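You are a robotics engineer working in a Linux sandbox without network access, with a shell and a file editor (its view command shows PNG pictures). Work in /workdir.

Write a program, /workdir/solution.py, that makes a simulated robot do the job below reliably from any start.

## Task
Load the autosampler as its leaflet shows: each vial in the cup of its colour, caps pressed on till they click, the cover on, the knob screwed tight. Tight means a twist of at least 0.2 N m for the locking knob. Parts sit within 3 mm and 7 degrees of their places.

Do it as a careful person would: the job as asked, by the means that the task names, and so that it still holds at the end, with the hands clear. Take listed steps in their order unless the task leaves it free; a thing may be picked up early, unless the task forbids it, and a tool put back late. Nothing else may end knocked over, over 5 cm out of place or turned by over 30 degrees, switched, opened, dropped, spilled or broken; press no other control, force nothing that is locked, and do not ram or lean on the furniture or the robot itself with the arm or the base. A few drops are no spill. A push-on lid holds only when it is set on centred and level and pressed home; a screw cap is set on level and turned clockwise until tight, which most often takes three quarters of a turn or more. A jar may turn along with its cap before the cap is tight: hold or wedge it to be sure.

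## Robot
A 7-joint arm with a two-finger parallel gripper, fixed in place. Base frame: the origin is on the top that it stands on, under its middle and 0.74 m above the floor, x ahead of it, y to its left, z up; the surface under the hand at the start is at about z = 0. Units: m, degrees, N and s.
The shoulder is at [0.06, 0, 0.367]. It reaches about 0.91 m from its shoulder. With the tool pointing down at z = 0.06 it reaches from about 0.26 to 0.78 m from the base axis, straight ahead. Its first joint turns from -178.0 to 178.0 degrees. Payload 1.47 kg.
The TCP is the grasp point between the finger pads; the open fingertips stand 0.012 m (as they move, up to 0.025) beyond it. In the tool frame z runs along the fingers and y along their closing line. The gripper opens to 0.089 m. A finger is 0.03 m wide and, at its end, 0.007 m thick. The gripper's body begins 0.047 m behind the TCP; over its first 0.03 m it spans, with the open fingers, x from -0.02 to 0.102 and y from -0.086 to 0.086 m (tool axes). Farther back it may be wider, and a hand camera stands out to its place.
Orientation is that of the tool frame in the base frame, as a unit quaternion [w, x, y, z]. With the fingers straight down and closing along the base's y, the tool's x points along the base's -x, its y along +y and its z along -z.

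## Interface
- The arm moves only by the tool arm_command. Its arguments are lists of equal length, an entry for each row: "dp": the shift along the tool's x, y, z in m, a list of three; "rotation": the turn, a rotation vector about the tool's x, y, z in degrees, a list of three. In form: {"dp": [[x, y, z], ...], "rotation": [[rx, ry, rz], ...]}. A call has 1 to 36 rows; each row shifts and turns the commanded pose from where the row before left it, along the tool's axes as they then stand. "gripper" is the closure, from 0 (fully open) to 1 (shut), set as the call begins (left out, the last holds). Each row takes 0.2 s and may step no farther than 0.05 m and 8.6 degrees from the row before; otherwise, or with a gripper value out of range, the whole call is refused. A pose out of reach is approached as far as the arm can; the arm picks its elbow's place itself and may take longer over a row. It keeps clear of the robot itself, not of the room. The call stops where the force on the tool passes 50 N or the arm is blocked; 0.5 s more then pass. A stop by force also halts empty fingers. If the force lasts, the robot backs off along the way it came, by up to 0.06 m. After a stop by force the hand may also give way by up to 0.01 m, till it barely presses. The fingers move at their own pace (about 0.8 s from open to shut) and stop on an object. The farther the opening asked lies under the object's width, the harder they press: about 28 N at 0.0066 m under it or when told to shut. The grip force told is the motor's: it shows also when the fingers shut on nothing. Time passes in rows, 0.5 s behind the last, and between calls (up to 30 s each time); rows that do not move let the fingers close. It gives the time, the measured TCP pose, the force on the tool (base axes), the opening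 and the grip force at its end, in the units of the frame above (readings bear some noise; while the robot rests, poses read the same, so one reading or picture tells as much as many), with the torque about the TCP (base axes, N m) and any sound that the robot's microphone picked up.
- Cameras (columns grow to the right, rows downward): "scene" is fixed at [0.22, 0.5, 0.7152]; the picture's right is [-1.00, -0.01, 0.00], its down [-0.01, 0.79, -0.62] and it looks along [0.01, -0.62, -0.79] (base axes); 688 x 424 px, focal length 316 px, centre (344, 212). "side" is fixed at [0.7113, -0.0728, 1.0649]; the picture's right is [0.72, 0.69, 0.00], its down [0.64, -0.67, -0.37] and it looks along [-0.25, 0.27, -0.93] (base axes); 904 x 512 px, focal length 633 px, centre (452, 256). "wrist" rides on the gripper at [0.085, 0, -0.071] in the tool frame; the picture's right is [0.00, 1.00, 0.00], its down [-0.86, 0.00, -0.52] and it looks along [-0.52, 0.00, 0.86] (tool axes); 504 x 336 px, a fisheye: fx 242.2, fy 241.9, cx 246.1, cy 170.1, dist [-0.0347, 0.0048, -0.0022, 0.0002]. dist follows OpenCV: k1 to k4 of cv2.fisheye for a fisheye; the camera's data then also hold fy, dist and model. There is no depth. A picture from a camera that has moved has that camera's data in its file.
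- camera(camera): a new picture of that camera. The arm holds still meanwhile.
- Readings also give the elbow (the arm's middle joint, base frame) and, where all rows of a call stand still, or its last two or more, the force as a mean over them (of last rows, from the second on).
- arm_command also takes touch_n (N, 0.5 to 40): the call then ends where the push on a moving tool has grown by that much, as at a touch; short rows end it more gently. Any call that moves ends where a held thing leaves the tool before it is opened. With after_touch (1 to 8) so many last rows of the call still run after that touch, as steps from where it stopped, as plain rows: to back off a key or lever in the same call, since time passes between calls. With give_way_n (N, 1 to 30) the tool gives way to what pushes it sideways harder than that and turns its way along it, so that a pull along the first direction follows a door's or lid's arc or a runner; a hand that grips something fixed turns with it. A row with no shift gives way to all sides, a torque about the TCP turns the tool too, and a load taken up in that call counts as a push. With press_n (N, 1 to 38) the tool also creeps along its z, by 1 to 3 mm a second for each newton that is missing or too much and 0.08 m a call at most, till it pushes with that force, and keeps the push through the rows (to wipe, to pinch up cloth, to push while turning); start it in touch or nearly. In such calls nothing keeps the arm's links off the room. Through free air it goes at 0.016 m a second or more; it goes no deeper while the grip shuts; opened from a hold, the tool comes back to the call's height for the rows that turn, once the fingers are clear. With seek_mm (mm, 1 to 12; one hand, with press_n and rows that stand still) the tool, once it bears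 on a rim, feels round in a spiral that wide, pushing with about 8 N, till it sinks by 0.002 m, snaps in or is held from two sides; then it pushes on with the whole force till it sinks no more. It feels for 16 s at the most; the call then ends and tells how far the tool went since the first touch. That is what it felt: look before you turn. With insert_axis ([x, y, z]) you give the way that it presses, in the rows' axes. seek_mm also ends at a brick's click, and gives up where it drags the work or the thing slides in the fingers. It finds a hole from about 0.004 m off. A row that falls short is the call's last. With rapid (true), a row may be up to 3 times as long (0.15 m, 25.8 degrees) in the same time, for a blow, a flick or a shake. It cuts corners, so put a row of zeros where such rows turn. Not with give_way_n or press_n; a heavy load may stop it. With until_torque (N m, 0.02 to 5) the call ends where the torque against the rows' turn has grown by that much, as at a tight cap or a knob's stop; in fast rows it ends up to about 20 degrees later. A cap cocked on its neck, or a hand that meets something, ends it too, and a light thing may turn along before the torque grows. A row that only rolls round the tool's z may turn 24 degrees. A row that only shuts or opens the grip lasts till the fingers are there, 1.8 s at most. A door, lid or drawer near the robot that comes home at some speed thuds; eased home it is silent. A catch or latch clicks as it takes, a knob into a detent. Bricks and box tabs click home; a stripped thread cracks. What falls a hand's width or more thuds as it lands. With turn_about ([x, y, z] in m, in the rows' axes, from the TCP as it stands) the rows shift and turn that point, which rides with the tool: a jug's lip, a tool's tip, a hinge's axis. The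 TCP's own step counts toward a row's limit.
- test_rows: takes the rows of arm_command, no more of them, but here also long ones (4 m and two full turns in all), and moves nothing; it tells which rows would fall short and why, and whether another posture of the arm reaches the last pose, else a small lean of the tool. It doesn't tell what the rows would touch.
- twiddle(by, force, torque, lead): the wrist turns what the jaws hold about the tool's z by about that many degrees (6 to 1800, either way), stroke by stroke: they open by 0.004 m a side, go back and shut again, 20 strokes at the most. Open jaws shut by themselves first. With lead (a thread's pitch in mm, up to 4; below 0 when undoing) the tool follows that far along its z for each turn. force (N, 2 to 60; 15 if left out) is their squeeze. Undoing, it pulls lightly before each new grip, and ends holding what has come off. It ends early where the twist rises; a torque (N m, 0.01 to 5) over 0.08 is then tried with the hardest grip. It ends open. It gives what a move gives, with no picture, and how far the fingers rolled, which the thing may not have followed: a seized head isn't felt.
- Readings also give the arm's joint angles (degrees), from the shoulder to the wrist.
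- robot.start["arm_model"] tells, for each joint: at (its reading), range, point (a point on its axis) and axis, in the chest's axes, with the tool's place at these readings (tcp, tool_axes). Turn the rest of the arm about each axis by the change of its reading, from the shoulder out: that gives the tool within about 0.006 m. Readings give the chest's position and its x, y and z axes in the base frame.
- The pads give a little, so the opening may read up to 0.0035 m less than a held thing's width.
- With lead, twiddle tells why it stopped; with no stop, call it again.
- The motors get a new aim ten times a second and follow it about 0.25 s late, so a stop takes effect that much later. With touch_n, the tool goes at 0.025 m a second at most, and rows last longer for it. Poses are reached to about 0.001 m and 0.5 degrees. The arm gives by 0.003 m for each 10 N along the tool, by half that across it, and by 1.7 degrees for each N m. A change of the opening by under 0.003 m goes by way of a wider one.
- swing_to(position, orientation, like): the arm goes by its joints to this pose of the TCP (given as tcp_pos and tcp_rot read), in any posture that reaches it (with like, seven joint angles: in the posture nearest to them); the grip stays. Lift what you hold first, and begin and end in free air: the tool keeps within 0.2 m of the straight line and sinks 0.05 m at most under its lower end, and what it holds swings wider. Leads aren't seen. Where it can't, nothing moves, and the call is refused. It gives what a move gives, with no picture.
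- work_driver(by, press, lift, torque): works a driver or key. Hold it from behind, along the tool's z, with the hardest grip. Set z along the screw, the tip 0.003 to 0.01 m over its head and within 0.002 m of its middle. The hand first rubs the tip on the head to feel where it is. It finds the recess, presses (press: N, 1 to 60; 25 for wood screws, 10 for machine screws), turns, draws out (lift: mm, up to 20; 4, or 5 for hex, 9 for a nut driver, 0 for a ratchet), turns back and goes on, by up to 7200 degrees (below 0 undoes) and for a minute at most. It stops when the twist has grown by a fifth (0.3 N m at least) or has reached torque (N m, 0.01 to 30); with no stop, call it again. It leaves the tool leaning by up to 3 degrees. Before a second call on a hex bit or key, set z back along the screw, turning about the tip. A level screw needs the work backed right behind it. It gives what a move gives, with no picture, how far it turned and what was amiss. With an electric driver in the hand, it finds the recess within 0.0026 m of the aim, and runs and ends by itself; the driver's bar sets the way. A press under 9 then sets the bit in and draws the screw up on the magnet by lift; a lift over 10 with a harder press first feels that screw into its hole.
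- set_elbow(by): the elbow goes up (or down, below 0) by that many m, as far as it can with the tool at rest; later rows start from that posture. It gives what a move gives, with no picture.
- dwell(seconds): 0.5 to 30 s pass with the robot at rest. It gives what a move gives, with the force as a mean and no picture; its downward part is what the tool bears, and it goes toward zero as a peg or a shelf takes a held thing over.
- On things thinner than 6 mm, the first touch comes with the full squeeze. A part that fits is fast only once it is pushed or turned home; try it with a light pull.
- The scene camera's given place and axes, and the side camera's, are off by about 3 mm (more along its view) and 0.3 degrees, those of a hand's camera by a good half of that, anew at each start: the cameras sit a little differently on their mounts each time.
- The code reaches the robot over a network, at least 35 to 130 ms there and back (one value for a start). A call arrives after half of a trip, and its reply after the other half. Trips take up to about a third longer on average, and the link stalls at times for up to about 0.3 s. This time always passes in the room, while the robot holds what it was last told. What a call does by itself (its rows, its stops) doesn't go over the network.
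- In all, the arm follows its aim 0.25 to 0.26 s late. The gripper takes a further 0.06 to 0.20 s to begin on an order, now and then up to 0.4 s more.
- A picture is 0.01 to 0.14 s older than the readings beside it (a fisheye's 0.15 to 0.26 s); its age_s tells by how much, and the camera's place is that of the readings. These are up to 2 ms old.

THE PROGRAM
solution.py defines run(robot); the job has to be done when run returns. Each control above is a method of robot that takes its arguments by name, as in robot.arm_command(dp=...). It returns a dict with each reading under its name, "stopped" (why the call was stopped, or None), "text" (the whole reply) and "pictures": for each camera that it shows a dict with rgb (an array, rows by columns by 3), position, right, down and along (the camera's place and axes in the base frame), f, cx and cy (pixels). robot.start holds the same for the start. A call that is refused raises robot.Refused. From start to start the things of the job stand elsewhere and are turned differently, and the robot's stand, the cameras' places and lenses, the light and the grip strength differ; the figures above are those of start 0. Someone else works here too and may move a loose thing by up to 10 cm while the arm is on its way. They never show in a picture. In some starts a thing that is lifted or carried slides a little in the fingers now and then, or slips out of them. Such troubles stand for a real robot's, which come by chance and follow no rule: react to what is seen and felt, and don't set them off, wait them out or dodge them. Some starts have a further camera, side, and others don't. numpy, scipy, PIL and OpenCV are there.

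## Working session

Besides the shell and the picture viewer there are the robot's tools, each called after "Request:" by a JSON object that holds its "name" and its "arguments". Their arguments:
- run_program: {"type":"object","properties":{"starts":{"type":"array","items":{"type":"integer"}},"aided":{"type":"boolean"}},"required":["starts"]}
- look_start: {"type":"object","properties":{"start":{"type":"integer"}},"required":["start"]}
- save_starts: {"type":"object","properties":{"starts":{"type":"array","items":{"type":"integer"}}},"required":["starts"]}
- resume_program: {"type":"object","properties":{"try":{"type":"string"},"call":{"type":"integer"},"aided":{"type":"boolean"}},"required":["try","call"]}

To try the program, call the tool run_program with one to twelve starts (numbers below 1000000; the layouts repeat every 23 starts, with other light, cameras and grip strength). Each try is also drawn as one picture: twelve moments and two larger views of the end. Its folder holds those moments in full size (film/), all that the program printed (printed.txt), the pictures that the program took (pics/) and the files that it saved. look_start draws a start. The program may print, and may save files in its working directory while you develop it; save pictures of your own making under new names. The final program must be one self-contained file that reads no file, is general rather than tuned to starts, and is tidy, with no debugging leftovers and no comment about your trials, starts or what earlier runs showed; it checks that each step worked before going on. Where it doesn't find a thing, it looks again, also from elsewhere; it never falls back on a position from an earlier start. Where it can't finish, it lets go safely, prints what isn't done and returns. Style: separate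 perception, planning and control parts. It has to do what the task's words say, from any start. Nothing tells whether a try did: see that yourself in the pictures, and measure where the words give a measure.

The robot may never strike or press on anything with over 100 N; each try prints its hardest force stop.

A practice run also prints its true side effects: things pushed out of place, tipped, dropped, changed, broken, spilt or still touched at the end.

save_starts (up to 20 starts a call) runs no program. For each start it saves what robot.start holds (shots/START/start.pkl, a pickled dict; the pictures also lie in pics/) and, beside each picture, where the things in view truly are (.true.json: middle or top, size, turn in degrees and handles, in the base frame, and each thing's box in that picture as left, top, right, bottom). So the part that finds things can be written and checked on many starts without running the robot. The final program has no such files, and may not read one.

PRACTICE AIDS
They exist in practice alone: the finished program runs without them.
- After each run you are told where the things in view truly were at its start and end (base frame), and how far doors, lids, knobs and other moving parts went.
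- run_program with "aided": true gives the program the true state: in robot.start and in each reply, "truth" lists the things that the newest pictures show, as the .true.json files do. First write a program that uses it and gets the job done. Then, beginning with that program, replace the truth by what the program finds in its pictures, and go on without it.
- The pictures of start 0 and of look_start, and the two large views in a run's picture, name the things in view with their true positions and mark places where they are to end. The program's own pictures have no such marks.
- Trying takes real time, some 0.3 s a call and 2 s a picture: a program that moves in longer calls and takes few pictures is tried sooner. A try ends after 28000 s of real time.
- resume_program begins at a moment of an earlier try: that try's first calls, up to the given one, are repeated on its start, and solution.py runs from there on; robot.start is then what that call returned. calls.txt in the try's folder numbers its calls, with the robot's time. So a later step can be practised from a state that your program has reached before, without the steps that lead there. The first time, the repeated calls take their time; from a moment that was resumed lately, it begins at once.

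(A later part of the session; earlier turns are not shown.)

View /workdir/start0/pics/000_side.png

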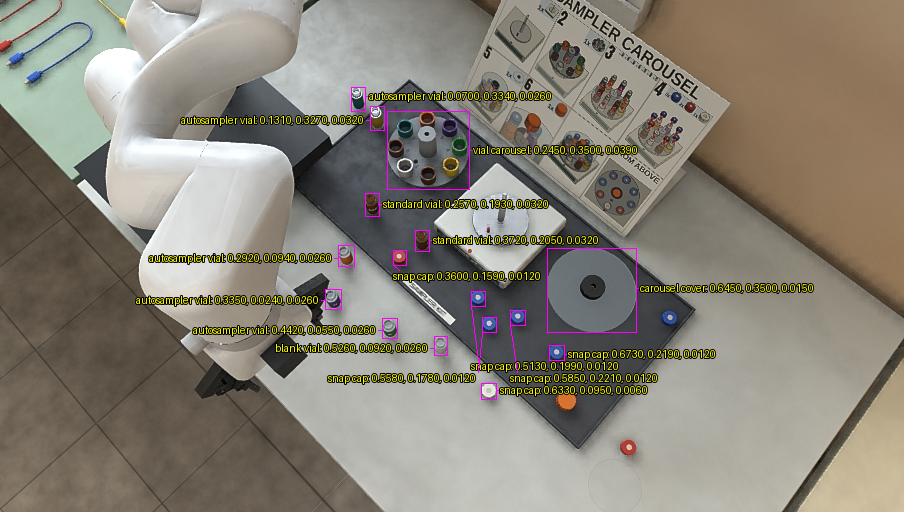

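```bash
cd /workdir && ls && wc -l dev/*.py && cat build.sh && cat tmp/ed.py
```

```text
__pycache__
build.sh
data
dev
old
pics
runs
shots
solution.py
start0
tmp
    50 dev/devutil.py
    19 dev/e1.py
    18 dev/e10.py
    26 dev/e11.py
    20 dev/e12.py
    30 dev/e13.py
    20 dev/e14.py
    24 dev/e2.py
     8 dev/e3.py
    17 dev/e4.py
    21 dev/e5.py
    44 dev/e6.py
    36 dev/e7.py
    17 dev/e8.py
     7 dev/e9.py
    33 dev/hook.py
    60 dev/lib0.py
   112 dev/p0_head.py
   132 dev/p1_dims.py
   356 dev/p2_view.py
   371 dev/p3_parts.py
   406 dev/p4_plan.py
   138 dev/p5_ctrl.py
   433 dev/p6_job.py
  2398 total
#!/bin/sh
# build.sh            -> final program;  build.sh dev [experiment] -> with the development log
cd /workdir
if [ "$1" = dev ]; then cat dev/p[0-9]_*.py dev/hook.py $2 > solution.py; else cat dev/p[0-9]_*.py | grep -v '^ *note(' > solution.py; fi
python3 -m py_compile solution.py && wc -l solution.py
class F:
    def __init__(s,p): s.p='/workdir/dev/'+p; s.s=open(s.p).read()
    def rep(s,a,b):
        assert s.s.count(a)==1,(s.s.count(a),a); s.s=s.s.replace(a,b); open(s.p,'w').write(s.s); return s
    def between(s,a,b,new):
        i=s.s.index(a); k=s.s.index(b,i); s.s=s.s[:i]+new+s.s[k:]; open(s.p,'w').write(s.s); return s
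P0,P1,P2,P3,P4,P5,P6=[F(x) for x in ('p0_head.py','p1_dims.py','p2_view.py','p3_parts.py','p4_plan.py','p5_ctrl.py','p6_job.py')]
```

```bash
cd /workdir && cat dev/p6*.py
```

```text
# =============================================================================
# The job
# =============================================================================

# Looks at the spindle as (distance, roll, tilt), and spots to look at in the station's frame.
SPINDLE_LOOKS = ((0.30, 0, 0), (0.21, -130, 10), (0.21, -45, -15), (0.21, 45, 15), (0.21, 130, -10))
BENCH_SPOTS = ((-0.3, 0.0), (-0.27, -0.25), (0.0, -0.25), (0.27, -0.25), (0.36, 0.02))
OUTER_SPOTS = ((-0.45, 0.15), (-0.45, -0.2), (-0.25, -0.4), (0.0, 0.08), (0.25, -0.4), (0.45, -0.2), (0.45, 0.15))
# Searches for a lost part: looks as (roll, tilt) round its place, then (spots, roll, least match) over the bench.
NEAR_LOOKS = ((-60.0, -10.0), (0.0, -20.0), (60.0, -10.0))
BENCH_SEARCHES = ((BENCH_SPOTS, 30.0, GOOD_MATCH), (OUTER_SPOTS, 70.0, CLOSE_MATCH), (BENCH_SPOTS, 110.0, FAIR_MATCH))
ATTEMPTS = 10
TIGHT_ENOUGH, FIRMLY_TIGHT = 0.25, 0.31  # N m on the knob: the least that passes, and the aim; 0.2 is asked for
SAG = 0.025  # room left under the heavy carousel, in case it slides down in the fingers
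# How far above home the hand may stop with a part that has entered: under a light push, and under a firm one.
# A part may have slid a little in the fingers, and the knob stands on its thread.
SLACK = {"carousel": (0.0028, 0.006), "vial": (0.0028, 0.006), "cap": (0.0028, 0.0028),
         "cover": (0.0028, 0.006), "knob": (0.009, 0.009)}


@dataclass(frozen=True)
class Slot:
    """A place in the finished autosampler."""
    kind: str
    colour: str = ""
    cup: int = -1

    def __str__(self):
        return f"{self.colour} {self.kind}".strip() + (f" at cup {self.cup + 1}" if self.cup >= 0 else "")

    @property
    def label(self):
        return self.kind, self.colour


CAROUSEL_SLOT = Slot("carousel")
SLOTS = ([CAROUSEL_SLOT] + [Slot("vial", colour, k) for k, colour in enumerate(CUP_COLOURS)]
         + [Slot("cap", colour, k) for k, colour in enumerate(CAP_COLOURS)] + [Slot("cover"), Slot("knob", "orange")])


class Job:
    """Knows where things are, and takes the steps of the leaflet one by one."""

    def __init__(self, robot):
        self.arm = Arm(robot)
        self.first_views = [View(picture, self.arm.gap if name == "wrist" else None)
                            for name, picture in robot.start["pictures"].items()]
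        self.station = None
        self.loose, self.fitted, self.doubted = [], {}, []
        self.grip = None
        self.lost_near = None

    # ---- What is where

    def parts(self, without=None):
        return [part for part in self.loose + list(self.fitted.values()) if part is not without]

    def missing(self, known):
        return list((Counter(KIT) - Counter(part.label for part in known)).elements())

    def surroundings(self):
        return Surroundings(self.station, solids_of(self.parts()))

    def occluders(self, part):
        return fixtures(self.station) + solids_of(self.parts(part), part.middle)

    def seat(self, slot):
        if slot.cup < 0:
            return raised(self.station, HOME[slot.kind])
        return self.fitted[CAROUSEL_SLOT].pose @ frame(CUP_PLACES[slot.cup] + (HOME[slot.kind] - PLATTER_TOP) * UP)

    def lose(self, part, why):
        """Forget where a part is, so that it is looked for anew."""
        self.loose = [other for other in self.loose if other is not part]
        self.doubted.append(part)
        self.grip, self.lost_near = None, on_floor(self.station, part.middle)
        raise Trouble(why)

    # ---- Getting about and looking

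    def route(self, goal):
        body = hand_points(round(self.arm.gap, 3))[::3]
        if self.grip:
            points = shape_points(self.grip.part.shape)
            sags = (0.0, SAG) if self.grip.part.kind == "carousel" else (0.0,)
            body = np.concatenate([body] + [apply(self.grip.held, points - sag * UP) for sag in sags])
        return plan_route(self.arm.kinematics, self.surroundings(), self.arm.aim, goal, body)

    def go(self, goal):
        arm = self.arm
        for fresh_start in (False, True):
            if fresh_start:
                arm.swing(waiting_pose(self.station[:3, 3], 0.33))
            arm.raise_elbow()
            arm.follow(self.route(goal) or [])
            self.check_grip()
            if arm.is_at(goal, 0.008):
                return
        raise Trouble("the arm does not get there")

    def look_at(self, looks):
        """Wrist pictures for some (target, distance, roll, tilt), as far as the arm gets there."""
        views = []
        for look in looks:
            pose = plan_look(self.arm.kinematics, self.surroundings(), *look)
            if pose is not None:
                with contextlib.suppress(Trouble):
                    self.go(pose)
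                    views.append(self.arm.look())
        return views

    def bench_looks(self, spots, roll):
        return [(apply(self.station, (x, y, 0.01)), 0.32, (-1) ** (k + turned) * roll)
                for k, (x, y) in enumerate(spots) for turned in (0, 1)]

    def find_station(self):
        """Find the station, and with it how the camera sits on its mount. Gives the views taken."""
        arm, earlier = self.arm, self.first_views
        for _ in range(3):
            self.station = rough_station(earlier)
            spindle = apply(self.station, 0.06 * UP)
            arm.swing(waiting_pose(spindle, 0.33))
            earlier = earlier + [arm.look()]
            views = self.look_at((spindle, *look) for look in SPINDLE_LOOKS)
            station, score = locate_station(self.station, views) if views else (None, 0.0)
            note("station", round(score, 2))
            if score > CLOSE_MATCH:
                self.station, arm.mount_error = station, inverse(views[0].given) @ views[0].pose
                return views
            earlier += views
        raise Trouble("the drive is nowhere to be seen")

    def survey(self):
        views = self.find_station() + self.look_at(self.bench_looks(BENCH_SPOTS, 60.0))
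        self.loose = Search(views, self.station, [], self.station[:3, 3], 0.8).find(KIT, FAIR_MATCH, GOOD_MATCH)
        self.station = calibrate(self.station, self.loose, views)
        self.arm.mount_error = inverse(views[0].given) @ views[0].pose
        note("survey", [(str(p), round(p.score, 2)) for p in self.loose if p.score < 0.6 or p.lean], self.missing(self.loose))

    def search(self, views, known, middle, reach, least):
        return Search(views, self.station, known, middle, reach, self.doubted).find(self.missing(known), least)

    def search_near(self, slot):
        """Look round the place where a part was lost. Over the drive, it may have dropped into its slot."""
        near, self.lost_near = self.lost_near, None
        views = self.look_at((near, 0.26, roll, tilt) for roll, tilt in NEAR_LOOKS)
        found = self.search(views, self.parts(), near, 0.24, GOOD_MATCH)
        self.loose += found
        note("near", [(str(p), round(p.score, 2), p.lean, p.middle) for p in found])
        part = Part(slot.kind, self.seat(slot), colour=slot.colour)
        if not found and level_distance(near, part.middle) < 0.05 and self.sits_in(slot, part, GOOD_MATCH):
            self.loose.append(part)
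        return views

    def search_bench(self, label, views):
        """Look for a part over the whole bench, and then again from other sides."""
        fitted = list(self.fitted.values())
        for spots, roll, least in BENCH_SEARCHES:
            views = views + self.look_at(self.bench_looks(spots, roll))
            found = self.search(views, fitted, self.station[:3, 3], 0.8, least)
            unseen = self.missing(fitted + found)
            self.loose = found + [part for part in self.loose if part.label in unseen and part.apart_from(found)]
            note("all over", [(str(p), round(p.score, 2), p.lean) for p in found if p.label == label], unseen)
            if any(part.label == label for part in self.loose):
                return
        raise Hopeless("it is nowhere to be seen")

    def find(self, slot):
        """The loose part for a slot that is nearest to the drive; one that has led to trouble comes last."""
        def rank(part):
            return not part.apart_from(self.doubted), level_distance(part.middle, self.station[:3, 3])

        views = [] if self.lost_near is None else self.search_near(slot)
        if not any(part.label == slot.label for part in self.loose):
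            self.search_bench(slot.label, views)
        return min((part for part in self.loose if part.label == slot.label), key=rank)

    # ---- Picking up and setting down

    def check_grip(self):
        if self.grip and self.arm.gap < 0.005:
            self.grip.part.pose = self.arm.pose @ self.grip.held
            self.lose(self.grip.part, "it slipped out of the fingers")

    def hover_over(self, part, seat):
        """Stand open over a part that is seen from there. Gives a grasp and its lean, as plan_grasp does."""
        for tolerance in (0.003, 0.003, 0.007, 0.007):
            plan = plan_grasp(self.arm.kinematics, self.surroundings(), part, seat)
            if plan is None:
                self.make_room(part)
                continue
            tool, lean = plan
            self.arm.set_gap(best_gap(self.surroundings(), tool, part)[0])
            self.go(backed_off(tool, HOVER))
            before, view, others = part.pose, self.arm.look(), self.occluders(part)
            seen = confirm(part, view, others)
            if seen is None and not part.apart_from(self.doubted):
                seen = by_colour_alone(part, view, others)
            if seen is None:
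                break
            note("hover", part, before, seen.pose, seen.score)
            part.pose, part.score = seen.pose, seen.score
            if np.linalg.norm(part.pose[:3, 3] - before[:3, 3]) < tolerance:
                return part.pose @ inverse(before) @ tool, lean
        self.lose(part, "it is not where it was")

    def make_room(self, part):
        """Move away a small part that is in the way of a grasp."""
        for other in sorted(self.loose, key=lambda other: other.distance_to(part.middle)):
            close = other is not part and other.distance_to(part.middle) < part.shape.radius + 0.06
            if close and other.colour and plan_grasp(self.arm.kinematics, self.surroundings(), other, None):
                tool, lean = self.hover_over(other, None)
                self.pick(other, tool)
                self.set_down(lean)
                return
        self.lose(part, "the fingers cannot get at it")

    def pick(self, part, tool):
        """Close on a part. Tells whether it lies squarely between the pads."""
        arm, opening, width = self.arm, self.arm.gap, grip_width(part, tool)
        arm.move(backed_off(tool, HOVER - 0.025))
        arm.lower(tool, 4.0)
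        if arm.is_at(tool, 0.004):
            if not arm.is_at(tool, 0.001):
                arm.lower(tool, 4.0)
            arm.set_gap(0.0)
        if not 0.009 < arm.gap < width + 0.004:
            arm.set_gap(opening)
            arm.move(backed_off(tool, HOVER))
            self.lose(part, "the fingers did not close on it")
        view = arm.look()
        held, score = check_held(part, view, self.occluders(part))
        note("picked", part, part.pose, view.tool @ held, score)
        self.loose.remove(part)
        self.grip = Grip(part, held, max(width, arm.gap))
        return part.score > FAIR_MATCH and score > CLOSE_MATCH and -0.003 < arm.gap - width < 0.0009

    def let_go(self):
        """Open, and rise clear of the part. Gives the part, with the pose it was left in."""
        arm, grip, self.grip = self.arm, self.grip, None
        grip.part.pose = arm.pose @ grip.held
        arm.set_gap(grip.width + RELEASE)
        arm.move(raised(arm.aim, 0.045))
        return grip.part

    def set_down(self, lean=None):
        """Put the carried part on a free spot: standing, on its side or upside down; unless told, as it was."""
        arm, part = self.arm, self.grip.part
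        lean = part.lean if lean is None else lean
        for spot in free_spots(self.station, self.parts(), part, 0.65 if lean else 0.47):
            tool = plan_set_down(arm.kinematics, self.surroundings(), self.grip, spot, lean)
            if tool is not None and self.route(raised(tool, 0.025)):
                break
        else:
            raise Hopeless("there is no room to set it down")
        self.go(raised(tool, 0.025))
        arm.lower(raised(tool, -0.003), 2.0, 0.002)
        self.check_grip()
        self.loose.append(self.let_go())
        yaw = bearing(part.pose[:3, 2 if lean == 90.0 else 0])
        part.pose = resting(part.shape, on_floor(self.station, part.middle), lean, yaw)

    def fetch(self, slot):
        """Get a part for a slot into the hand, first standing it up or moving it where that is needed."""
        if self.grip:
            self.set_down()
        part = self.find(slot)
        for _ in range(ATTEMPTS):
            tool, lean = self.hover_over(part, self.seat(slot))
            if self.pick(part, tool) and lean is None:
                return
            self.set_down(lean)
            if part.kind == "cover":  # the flats of its hub do not show, so they are sought by trial
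                part.pose = part.pose @ frame(rotation=turn(z=15.0))
        raise Trouble("it cannot be brought into a good grip")

    # ---- Fitting

    def follow_carousel(self, view, part):
        """The carousel has a little play on its pin; see how it is turned by now."""
        carousel = self.fitted[CAROUSEL_SLOT]
        others = solids_of(self.parts(carousel) + [part]) + fixtures(self.station)
        carousel.pose = refine(CAROUSEL, carousel.pose, [view], play(0.0002, 0.0002, yaw=0.7), others)

    def follow_slide(self, view):
        """See whether the carried part has slid in the fingers. A small or slanted one needs a new grip then."""
        grip, part = self.grip, self.grip.part
        held = measure_held(part, grip.held, view, self.occluders(part))
        if (abs(self.arm.gap - grip.width) > 0.003 or angle_between(held[:3, 2], grip.held[:3, 2]) > 7.0
                or part.colour and seen_shift(part, grip.held, held) > 0.0025):
            raise Trouble("it has slid in the fingers")
        if not part.colour:
            grip.held = held

    def line_up(self, slot):
        """Bring the carried part just over its seat. Gives the tool's pose for when the part is home."""
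        arm, grip = self.arm, self.grip
        rise = ENTRY[slot.kind] - HOME[slot.kind] + 0.008
        tools = [self.seat(slot) @ frame(rotation=turn(z=yaw)) @ inverse(grip.held)
                 for yaw in (EVERY_YAW if slot.colour else [0.0])]
        tool = plan_release(arm.kinematics, self.surroundings(), grip.width, [[t, raised(t, rise)] for t in tools])
        if tool is None:
            raise Trouble("the arm cannot bring it to its seat")
        spin = inverse(self.seat(slot)) @ tool @ grip.held
        self.go(raised(tool, rise))
        view = arm.look()
        self.check_grip()
        grip.part.pose = view.tool @ grip.held
        self.follow_slide(view)
        if slot.cup >= 0:
            self.follow_carousel(view, grip.part)
        tool = self.seat(slot) @ spin @ inverse(grip.held)
        arm.move(raised(tool, rise - 0.004))
        return tool

    def slide_home(self, slot, tool):
        """Lower the carried part, feeling for the hole if it lands on the rim. Tells whether it got in."""
        def entered(slack):
            return arm.heard("snap") or arm.pose[2, 3] < tool[2, 3] + slack

        arm, (light, firm) = self.arm, SLACK[slot.kind]
        row = 0.001 if slot.kind == "cap" else 0.0025
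        arm.lower(raised(tool, -0.003), 3.0, row)
        if not entered(light):
            arm.lower(at_height(between(arm.aim, tool, 0.5), tool[2, 3] - 0.003), 6.0, row)
        if not entered(firm):
            arm.press(8.0, rows=3, seek_mm=4.0, insert_axis=(arm.aim[:3, :3].T @ -UP).tolist())
        self.check_grip()
        return entered(firm)

    def click_on(self, tool):
        """Press an entered cap straight down. Tells whether it was heard to snap on."""
        arm = self.arm
        for force in (8.0, 16.0):
            if not arm.heard("snap"):
                arm.lower(at_height(arm.aim, tool[2, 3] - 0.007), force, 0.001)
        self.check_grip()
        return arm.heard("snap")

    def insert(self, slot):
        arm, tool = self.arm, self.line_up(slot)
        arm.sounds.clear()
        if self.slide_home(slot, tool) and (slot.kind != "cap" or self.click_on(tool)):
            return
        arm.move(raised(tool, ENTRY[slot.kind] - HOME[slot.kind] + 0.004))
        if not arm.heard("snap"):
            raise Trouble("it does not go on")
        # The cap snapped on as the push eased, and has brought its vial up a little.
        arm.lower(raised(tool, -0.003), 3.0, 0.001)

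    def tighten(self):
        """Run the knob down its thread, turn it tight, and leave it.

        The twist that ends a run is a passing peak, so tightness is judged by what the knob bears at rest.
        """
        arm, knob, self.grip = self.arm, self.grip.part, None
        lowest = HOME["knob"] + GRIP_HEIGHT["knob"] + fingertip(GRIP_WIDTH["knob"]) + 0.003
        borne = 0.0
        for _ in range(7):
            arm.move(at_height(arm.aim, max(arm.aim[2, 3], lowest)))
            if "torque asked for" in (arm.twiddle(by=1800, torque=TIGHT_ENOUGH, lead=1000 * KNOB_PITCH) or ""):
                borne = arm.wind(FIRMLY_TIGHT)
                note("borne", borne)
            if borne >= TIGHT_ENOUGH:
                break
        arm.move(raised(arm.aim, 0.05))
        if borne < TIGHT_ENOUGH:
            self.lose(knob, "it does not get tight")
        return knob

    def sits_in(self, slot, part, least=FAIR_MATCH):
        """Whether the part shows in its seat: from where the hand is, or else from two other sides."""
        part.pose = self.seat(slot)
        for looks in (None, [(part.middle, *look) for look in SPINDLE_LOOKS[2:4]]):
            views = self.look_at(looks) if looks else [self.arm.look()]
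            if slot.cup >= 0 and views:
                self.follow_carousel(views[0], part)
                part.pose = self.seat(slot)
            seen = refit(part, part.pose, views, self.occluders(part), 0.002) if views else part
            note("seated", part, part.pose, seen.pose, seen.score)
            if views and seen.score > least and level_distance(seen.middle, part.middle) < 0.004:
                return True
        return False

    def fill(self, slot):
        """Fetch a part for a slot, fit it, and see that it is there."""
        self.fetch(slot)
        self.insert(slot)
        part = self.tighten() if slot.kind == "knob" else self.let_go()
        if not self.sits_in(slot, part):
            self.lose(part, "it did not stay in its place")
        self.fitted[slot] = part
        if slot == CAROUSEL_SLOT:
            views = self.look_at((part.middle, *look) for look in SPINDLE_LOOKS[2:4])
            part.pose = refine(CAROUSEL, part.pose, views, play(0.0005, 0.0005, yaw=2.0))
            note("carousel", part, self.seat(slot), part.pose, match(CAROUSEL, part.pose, views)[0])

    # ---- The whole

    def work(self):
        self.survey()
        for slot in SLOTS:
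            for _ in range(ATTEMPTS):
                try:
                    note("SLOT", str(slot))
                    self.fill(slot)
                    break
                except Trouble as trouble:
                    print(f"{slot}: {trouble}")
                    note("TROUBLE", trouble)
            else:
                raise Hopeless("it keeps going wrong")

    def withdraw(self):
        """End with an empty hand, well clear of everything."""
        with contextlib.suppress(Trouble, Hopeless):
            if self.grip:
                self.set_down()
        with contextlib.suppress(Trouble):
            if self.grip:
                self.arm.lower(at_height(self.arm.aim, 0.0), 2.0)
                self.let_go()
            self.arm.move(raised(self.arm.aim, 0.04))


def run(robot):
    job = Job(robot)
    try:
        job.work()
        print("The autosampler is loaded.")
    except (Trouble, Hopeless) as reason:
        print(f"Stopped, as {reason}. Not done:", ", ".join(str(slot) for slot in SLOTS if slot not in job.fitted))
    job.withdraw()
```

```bash
cd /workdir && cat dev/p0*.py dev/p1*.py dev/p5*.py
```

```text
"""Load the autosampler as its leaflet shows.

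Order of work: carousel onto the drive, each vial into the cup of its colour,
caps pressed on, cover on, knob screwed tight.

Sections: geometry, dimensions, perception, planning, control, the job.
Lengths are in metres, angles in degrees and poses are 4x4 matrices.
"""
import contextlib
import functools
import itertools
from collections import Counter
from dataclasses import dataclass, replace

import cv2
import numpy as np
from scipy.spatial.transform import Rotation

# =============================================================================
# Geometry
# =============================================================================

UP = np.array([0.0, 0.0, 1.0])


def frame(position=(0, 0, 0), rotation=None):
    pose = np.eye(4)
    pose[:3, 3] = position
    if rotation is not None:
        pose[:3, :3] = rotation
    return pose


def turn(x=0.0, y=0.0, z=0.0):
    """Rotation matrix of a rotation vector in degrees."""
    return Rotation.from_rotvec([x, y, z], degrees=True).as_matrix()


def twist(vector):
    """Pose from a shift and a rotation vector."""
    return frame(vector[:3], turn(*vector[3:]))


def inverse(pose):
    return frame(-pose[:3, :3].T @ pose[:3, 3], pose[:3, :3].T)


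def apply(pose, points):
    return np.asarray(points, float) @ pose[:3, :3].T + pose[:3, 3]


def shifted(pose, shift):
    return frame(pose[:3, 3] + shift, pose[:3, :3])


def unit(vectors):
    vectors = np.asarray(vectors, float)
    return vectors / (np.linalg.norm(vectors, axis=-1, keepdims=True) + 1e-12)


def wrap(angle):
    return (angle + 180.0) % 360.0 - 180.0


def bearing(vector):
    return float(np.degrees(np.arctan2(vector[1], vector[0])))


def heading(angle):
    return np.array([np.cos(np.radians(angle)), np.sin(np.radians(angle)), 0.0])


def angle_between(a, b):
    return float(np.degrees(np.arccos(np.clip(unit(a) @ unit(b), -1.0, 1.0))))


def rotation_between(a, b):
    """Rotation vector, in the axes of pose a, that turns a into b."""
    return Rotation.from_matrix(a[:3, :3].T @ b[:3, :3]).as_rotvec(degrees=True)


def between(a, b, share):
    """The pose that lies this share of the way from a to b."""
    return frame(a[:3, 3] + share * (b - a)[:3, 3], a[:3, :3] @ turn(*share * rotation_between(a, b)))


def level_distance(a, b):
    return float(np.hypot(a[0] - b[0], a[1] - b[1]))


def box_distance(points, low, high):
    beyond = np.maximum(np.array(low) - points, points - np.array(high))
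    return np.linalg.norm(np.maximum(beyond, 0.0), axis=-1) + np.minimum(beyond.max(-1), 0.0)


def solid_distance(points, solid):
    x, y, radius, bottom, top = solid
    outward = np.hypot(points[..., 0] - x, points[..., 1] - y) - radius
    beyond = np.maximum(bottom - points[..., 2], points[..., 2] - top)
    return np.hypot(np.maximum(outward, 0), np.maximum(beyond, 0)) + np.minimum(np.maximum(outward, beyond), 0)


def grid(*axes):
    """All combinations of the given coordinates, one point to a row."""
    return np.stack(np.meshgrid(*axes, indexing="ij"), -1).reshape(-1, len(axes))


def spread(reach, step):
    count = int(np.ceil(reach / step))
    return np.arange(-count, count + 1) * step


# =============================================================================
# Dimensions
# =============================================================================

@dataclass(frozen=True, eq=False)
class Shape:
    """A part built of upright cylinders, in a frame at the middle of its foot.

    solids: (x, y, radius, bottom, top)
    rings: (x, y, radius, height) of the circles that show as edges
    lines: straight edges, each a pair of points
    skin: (radius, height, facing up) of the circles on which its colour is read
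    boxes: pairs of opposite corners, for a fixture that is not round
    """
    solids: tuple
    rings: tuple
    lines: tuple = ()
    skin: tuple = ()
    boxes: tuple = ()

    @property
    def radius(self):
        return max(solid[2] for solid in self.solids)

    @property
    def height(self):
        return max((solid[4] for solid in self.solids), default=0.0)


def rectangle(x0, x1, y0, y1, z):
    corners = [(x0, y0, z), (x1, y0, z), (x1, y1, z), (x0, y1, z)]
    return tuple(zip(corners, corners[1:] + corners[:1]))


# The station's frame lies on the bench under the spindle: x runs along the
# tray, y toward the leaflet, and the index pin stands on the -y side.
TRAY = (-0.350, 0.350, -0.200, 0.120)
TRAY_FLOOR, TRAY_LIP, TRAY_LIP_WIDTH = 0.006, 0.010, 0.004
BENCH = (-0.62, 0.62, -0.47, 0.30)
HOUSING_HALF, HOUSING_TOP = 0.085, 0.042
PLATTER_TOP, SPINDLE_TOP = 0.048, 0.144
PIN_Y, PIN_TOP = -0.032, 0.060
LEAFLET_X, LEAFLET_FOOT, LEAFLET_LEAN, LEAFLET_LENGTH = (-0.25, 0.18), 0.15, 28.0, 0.32
WALL_Y = 0.34

CUP_PLACES = [0.060 * heading(45.0 * k - 90.0) for k in range(8)]
CUP_COLOURS = ("white", "brown", "yellow", "green", "purple", "orange", "teal", "brown")
CAP_COLOURS = ("white", "red", "blue", "blue", "blue", "blue", "blue", "red")
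HUES = {"red": 1, "brown": 19, "orange": 20, "yellow": 43, "green": 126, "teal": 181, "blue": 222, "purple": 264}
CUP_FLOOR, CUP_TOP = 0.008, 0.028
HUB_TOP = 0.066
CENTRE_MARK = 0.0042  # radius of the septum in a cap's top and of the hole in the knob's foot

DRIVE = Shape(
    solids=((0, 0, 0.006, PLATTER_TOP, 0.094), (0, 0, 0.004, 0.094, SPINDLE_TOP - 0.001),
            (0, PIN_Y, 0.0027, PLATTER_TOP, PIN_TOP)),
    rings=((0, 0, 0.0491, PLATTER_TOP), (0, PIN_Y, 0.0028, PIN_TOP), (0, -0.079, 0.0036, 0.0436)))
STATION = Shape(
    solids=(), rings=((0, 0, 0.0495, PLATTER_TOP),),
    lines=rectangle(*TRAY, TRAY_FLOOR) + rectangle(-0.083, 0.083, -0.083, 0.083, HOUSING_TOP))
CAROUSEL = Shape(
    solids=((0, 0, 0.0167, CUP_FLOOR, HUB_TOP), (0, 0, 0.078, 0.0, CUP_FLOOR))
    + tuple((x, y, 0.0152, CUP_FLOOR, CUP_TOP) for x, y, _ in CUP_PLACES),
    rings=((0, 0, 0.0167, 0.0656), (0, 0, 0.004, 0.0662), (0, 0, 0.0781, 0.0078))
    + tuple((x, y, r, z) for x, y, _ in CUP_PLACES for r, z in ((0.0152, 0.0279), (0.0111, 0.0275))))
COVER = Shape(
    solids=((0, 0, 0.0208, 0.004, 0.018), (0, 0, 0.078, 0.0, 0.003)),
    rings=((0, 0, 0.0208, 0.0173), (0, 0, 0.0209, 0.0043), (0, 0, 0.0039, 0.0183), (0, 0, 0.0784, 0.0028)))
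VIAL = Shape(
    solids=((0, 0, 0.0111, 0.0, 0.0405), (0, 0, 0.0088, 0.0405, 0.052)),
    rings=((0, 0, 0.0111, 0.0078), (0, 0, 0.0112, 0.040), (0, 0, 0.0089, 0.0513), (0, 0, 0.0112, 0.001)),
    skin=tuple((0.0111, z, False) for z in (0.012, 0.020, 0.028, 0.036)))
VIAL_NECK = ((0.0085, 0.047, False), (0.007, 0.052, True))
CUP_SKIN = ((0.0152, 0.019, False), (0.0132, CUP_TOP, True))
CAP = Shape(
    solids=((0, 0, 0.0118, 0.0, 0.012),),
    rings=((0, 0, 0.0096, 0.0), (0, 0, 0.0117, 0.00065), (0, 0, 0.0117, 0.01135), (0, 0, CENTRE_MARK, 0.012)),
    skin=((0.0118, 0.006, False), (0.008, 0.012, True)))
KNOB = Shape(
    solids=((0, 0, 0.0147, 0.0, 0.020),),
    rings=((0, 0, 0.0146, 0.00055), (0, 0, 0.0146, 0.01945)),
    skin=((0.0147, 0.010, False), (0.008, 0.020, True)))
HOUSING = Shape(solids=((0, 0, 0.050, HOUSING_TOP, PLATTER_TOP),), rings=(),
                boxes=(((-HOUSING_HALF, -HOUSING_HALF, 0.0), (HOUSING_HALF, HOUSING_HALF, HOUSING_TOP)),))
STAND = Shape(solids=((0, 0, 0.115, 0.0, 0.065), (0.06, 0, 0.06, 0.1, 0.5), (-0.11, 0.17, 0.03, 0.1, 1.0)),
              rings=(), boxes=(((-0.14, -0.13, 0.065), (0.14, 0.21, 0.10)),))

SHAPES = {"carousel": CAROUSEL, "cover": COVER, "vial": VIAL, "cap": CAP, "knob": KNOB}
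KIT = ([("carousel", ""), ("cover", ""), ("knob", "orange")]
       + [("vial", colour) for colour in CUP_COLOURS] + [("cap", colour) for colour in CAP_COLOURS])

# Heights over the bench of each part's foot: where it meets its counterpart, and when it is home.
ENTRY = {"carousel": SPINDLE_TOP, "vial": 0.076, "cap": 0.108, "cover": SPINDLE_TOP, "knob": SPINDLE_TOP}
HOME = {"carousel": PLATTER_TOP, "vial": 0.056, "cap": 0.100, "cover": 0.114, "knob": 0.132}
KNOB_PITCH = 0.00125

# Where each part is gripped: its width there, and the fingertips' height over its foot.
GRIP_WIDTH = {"carousel": 0.0323, "vial": 0.0223, "cap": 0.0235, "cover": 0.0405, "knob": 0.0294}
LOWEST_GRIP = 0.002
GRIP_HEIGHT = {"carousel": 0.0335, "vial": 0.025, "cap": LOWEST_GRIP, "cover": 0.007, "knob": 0.004}
# The hubs of the carousel and the cover are held steadily only across these directions.
HUB_FLATS = np.arange(22.5, 360.0, 45.0)

# The hand, in the tool frame.
CAMERA_MOUNT = frame([0.085, 0.0, -0.071],
                     np.array([[0.0, 1.0, 0.0], [-0.8554, 0.0, -0.518], [-0.518, 0.0, 0.8554]]).T)
FULL_GAP = 0.089
PAD_HALF_WIDTH = 0.016


def fingertip(gap):
    """How far the fingertips stand beyond the TCP at this opening."""
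    return float(np.sqrt(0.055 ** 2 - (gap / 2 - 0.009) ** 2)) - 0.0299


def hand_boxes(gap):
    """The hand as boxes, each a pair of opposite corners."""
    tip, half = fingertip(gap), gap / 2
    finger = [(PAD_HALF_WIDTH, 0.007, tip - 0.022, tip), (PAD_HALF_WIDTH, 0.013, tip - 0.042, tip - 0.021),
              (0.019, 0.020, tip - 0.053, tip - 0.039), (0.019, 0.040, -0.095, tip - 0.053)]
    boxes = []
    for width, thickness, back, front in finger:
        boxes.append([(-width, half, back), (width, half + thickness, front)])
        boxes.append([(-width, -half - thickness, back), (width, -half, front)])
    boxes += [[(-0.021, -0.052, -0.080), (0.032, 0.052, -0.047)],
              [(-0.039, -0.052, -0.170), (0.039, 0.052, -0.080)],
              [(-0.061, -0.030, -0.125), (-0.030, 0.030, -0.075)],
              [(0.035, -0.008, -0.130), (0.085, 0.008, -0.085)],
              [(0.070, -0.018, -0.105), (0.113, 0.018, -0.060)]]
    return np.array(boxes)


# =============================================================================
# Control
# =============================================================================

class Trouble(Exception):
    """A step did not go as planned; the job looks again and decides what to do."""


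class Hopeless(Exception):
    """Trying again will not help."""


class Arm:
    """Moves the tool to poses in the base frame and takes pictures.

    Rows count from the commanded pose. The measured one scatters round a point
    near it, the aim, which is tracked with a small Kalman filter.
    """

    def __init__(self, robot):
        self.robot = robot
        self.kinematics = Kinematics(robot.start)
        self.mount_error = np.eye(4)
        self.reading_error = np.zeros(3)
        self.reading = robot.start
        self.aim, self.doubt = self.pose, 1.0
        self.sounds = []

    @property
    def pose(self):
        w, x, y, z = self.reading["tcp_rot"]
        return frame(np.array(self.reading["tcp_pos"]) + self.reading_error,
                     Rotation.from_quat([x, y, z, w]).as_matrix())

    @property
    def gap(self):
        return self.reading["finger_gap"]

    def call(self, name, **arguments):
        try:
            reply = getattr(self.robot, name)(**arguments)
        except self.robot.Refused as refusal:
            raise Trouble(f"the robot refused: {refusal}") from None
        if reply.get("heard"):
            self.sounds.append(str(reply["heard"]))
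        if "finger_gap" in reply:
            self.reading = reply
        return reply

    def heard(self, sound):
        return any(sound in heard for heard in self.sounds)

    def look(self):
        view = View(self.call("camera", camera="wrist")["pictures"]["wrist"], self.gap, self.mount_error)
        self.reading_error = view.tool[:3, 3] - self.reading["tcp_pos"]
        return view

    def follow(self, path, rest=2, **options):
        """Run rows through the poses of a path, then rest. Tells why it was stopped, if it was."""
        poses = [self.aim] + path
        rows = [np.r_[(inverse(a) @ b)[:3, 3], rotation_between(a, b)] for a, b in zip(poses, path)]
        rows = np.array(rows + [np.zeros(6)] * rest)
        for first in range(0, len(rows), 36):
            part = rows[first:first + 36]
            self.call("arm_command", dp=part[:, :3].tolist(), rotation=part[:, 3:].tolist(), **options)
            if self.reading["stopped"]:
                break
        stopped, self.aim = self.reading["stopped"], poses[-1]
        if stopped and "row's line" in self.reading["text"]:
            way = unit(poses[-1][:3, 3] - poses[len(path) // 2][:3, 3])
            self.aim = shifted(self.aim, way * (way @ (self.pose - self.aim)[:3, 3]))
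            self.correct_aim(0.03)
        elif stopped or "press_n" in options or not self.is_at(self.aim, 0.005):
            self.aim, self.doubt = self.pose, 2.0
        elif path:
            self.correct_aim(np.abs(rows[:, :3]).sum())
        return stopped

    def correct_aim(self, travel):
        """Draw the aim toward the measured pose: the farther the tool has come, the more."""
        doubt = min(self.doubt + travel / 0.03, 4.0)
        self.doubt = doubt / (1.0 + doubt)
        self.aim = between(self.aim, self.pose, self.doubt)

    def is_at(self, goal, tolerance):
        return (np.linalg.norm(self.pose[:3, 3] - goal[:3, 3]) < tolerance
                and np.linalg.norm(rotation_between(self.pose, goal)) < 500 * tolerance)

    def move(self, goal):
        return self.follow(paced([self.aim, goal]))

    def lower(self, goal, force, row=0.005):
        """Move gently to a goal, or until a touch. Short rows keep the force from overshooting."""
        self.follow(paced([self.aim, goal], 0.003, 0.002, row), touch_n=force)

    def press(self, force, rows=4, **options):
        return self.follow([], rest=rows, press_n=force, **options)

    def set_gap(self, gap):
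        self.follow([], rest=1, gripper=float(np.clip(1.0 - gap / FULL_GAP, 0.0, 1.0)))

    def swing(self, goal):
        """Go up, and by the joints to a high goal in the posture with the elbow up."""
        for _ in range(3):
            if "blocked" not in (self.move(at_height(self.aim, max(self.aim[2, 3], 0.3))) or ""):
                break
        x, y, z, w = Rotation.from_matrix(goal[:3, :3]).as_quat().tolist()
        self.call("swing_to", position=(goal[:3, 3] - self.reading_error).tolist(), orientation=[w, x, y, z],
                  like=self.kinematics.solve([goal])[0][0].tolist())
        self.aim = goal if self.is_at(goal, 0.003) else self.pose

    def raise_elbow(self):
        """Rolling the tool draws the elbow sideways; bring it back up where the plans expect it."""
        if 40.0 < abs(self.reading["joint angles"][2]) < 140.0:
            self.call("set_elbow", by=0.2)

    def twiddle(self, **options):
        self.call("twiddle", **options)
        self.aim = self.pose
        return self.reading["stopped"]

    def wind(self, torque, step=2.0, most=40.0):
        """Turn what stands between the open fingers clockwise, step by step, until it bears a torque at rest.

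        Ends open, and gives the most that it bore.
        """
        opening, borne = self.gap, 0.0
        self.move(self.aim @ frame(rotation=turn(z=-most)))
        self.set_gap(0.0)
        for _ in np.arange(0.0, most, step):
            self.follow([self.aim @ frame(rotation=turn(z=step))], rest=1)
            borne = max(borne, self.reading["wrist_torque"][2])
            if borne >= torque:
                break
        self.set_gap(opening)
        return borne
```

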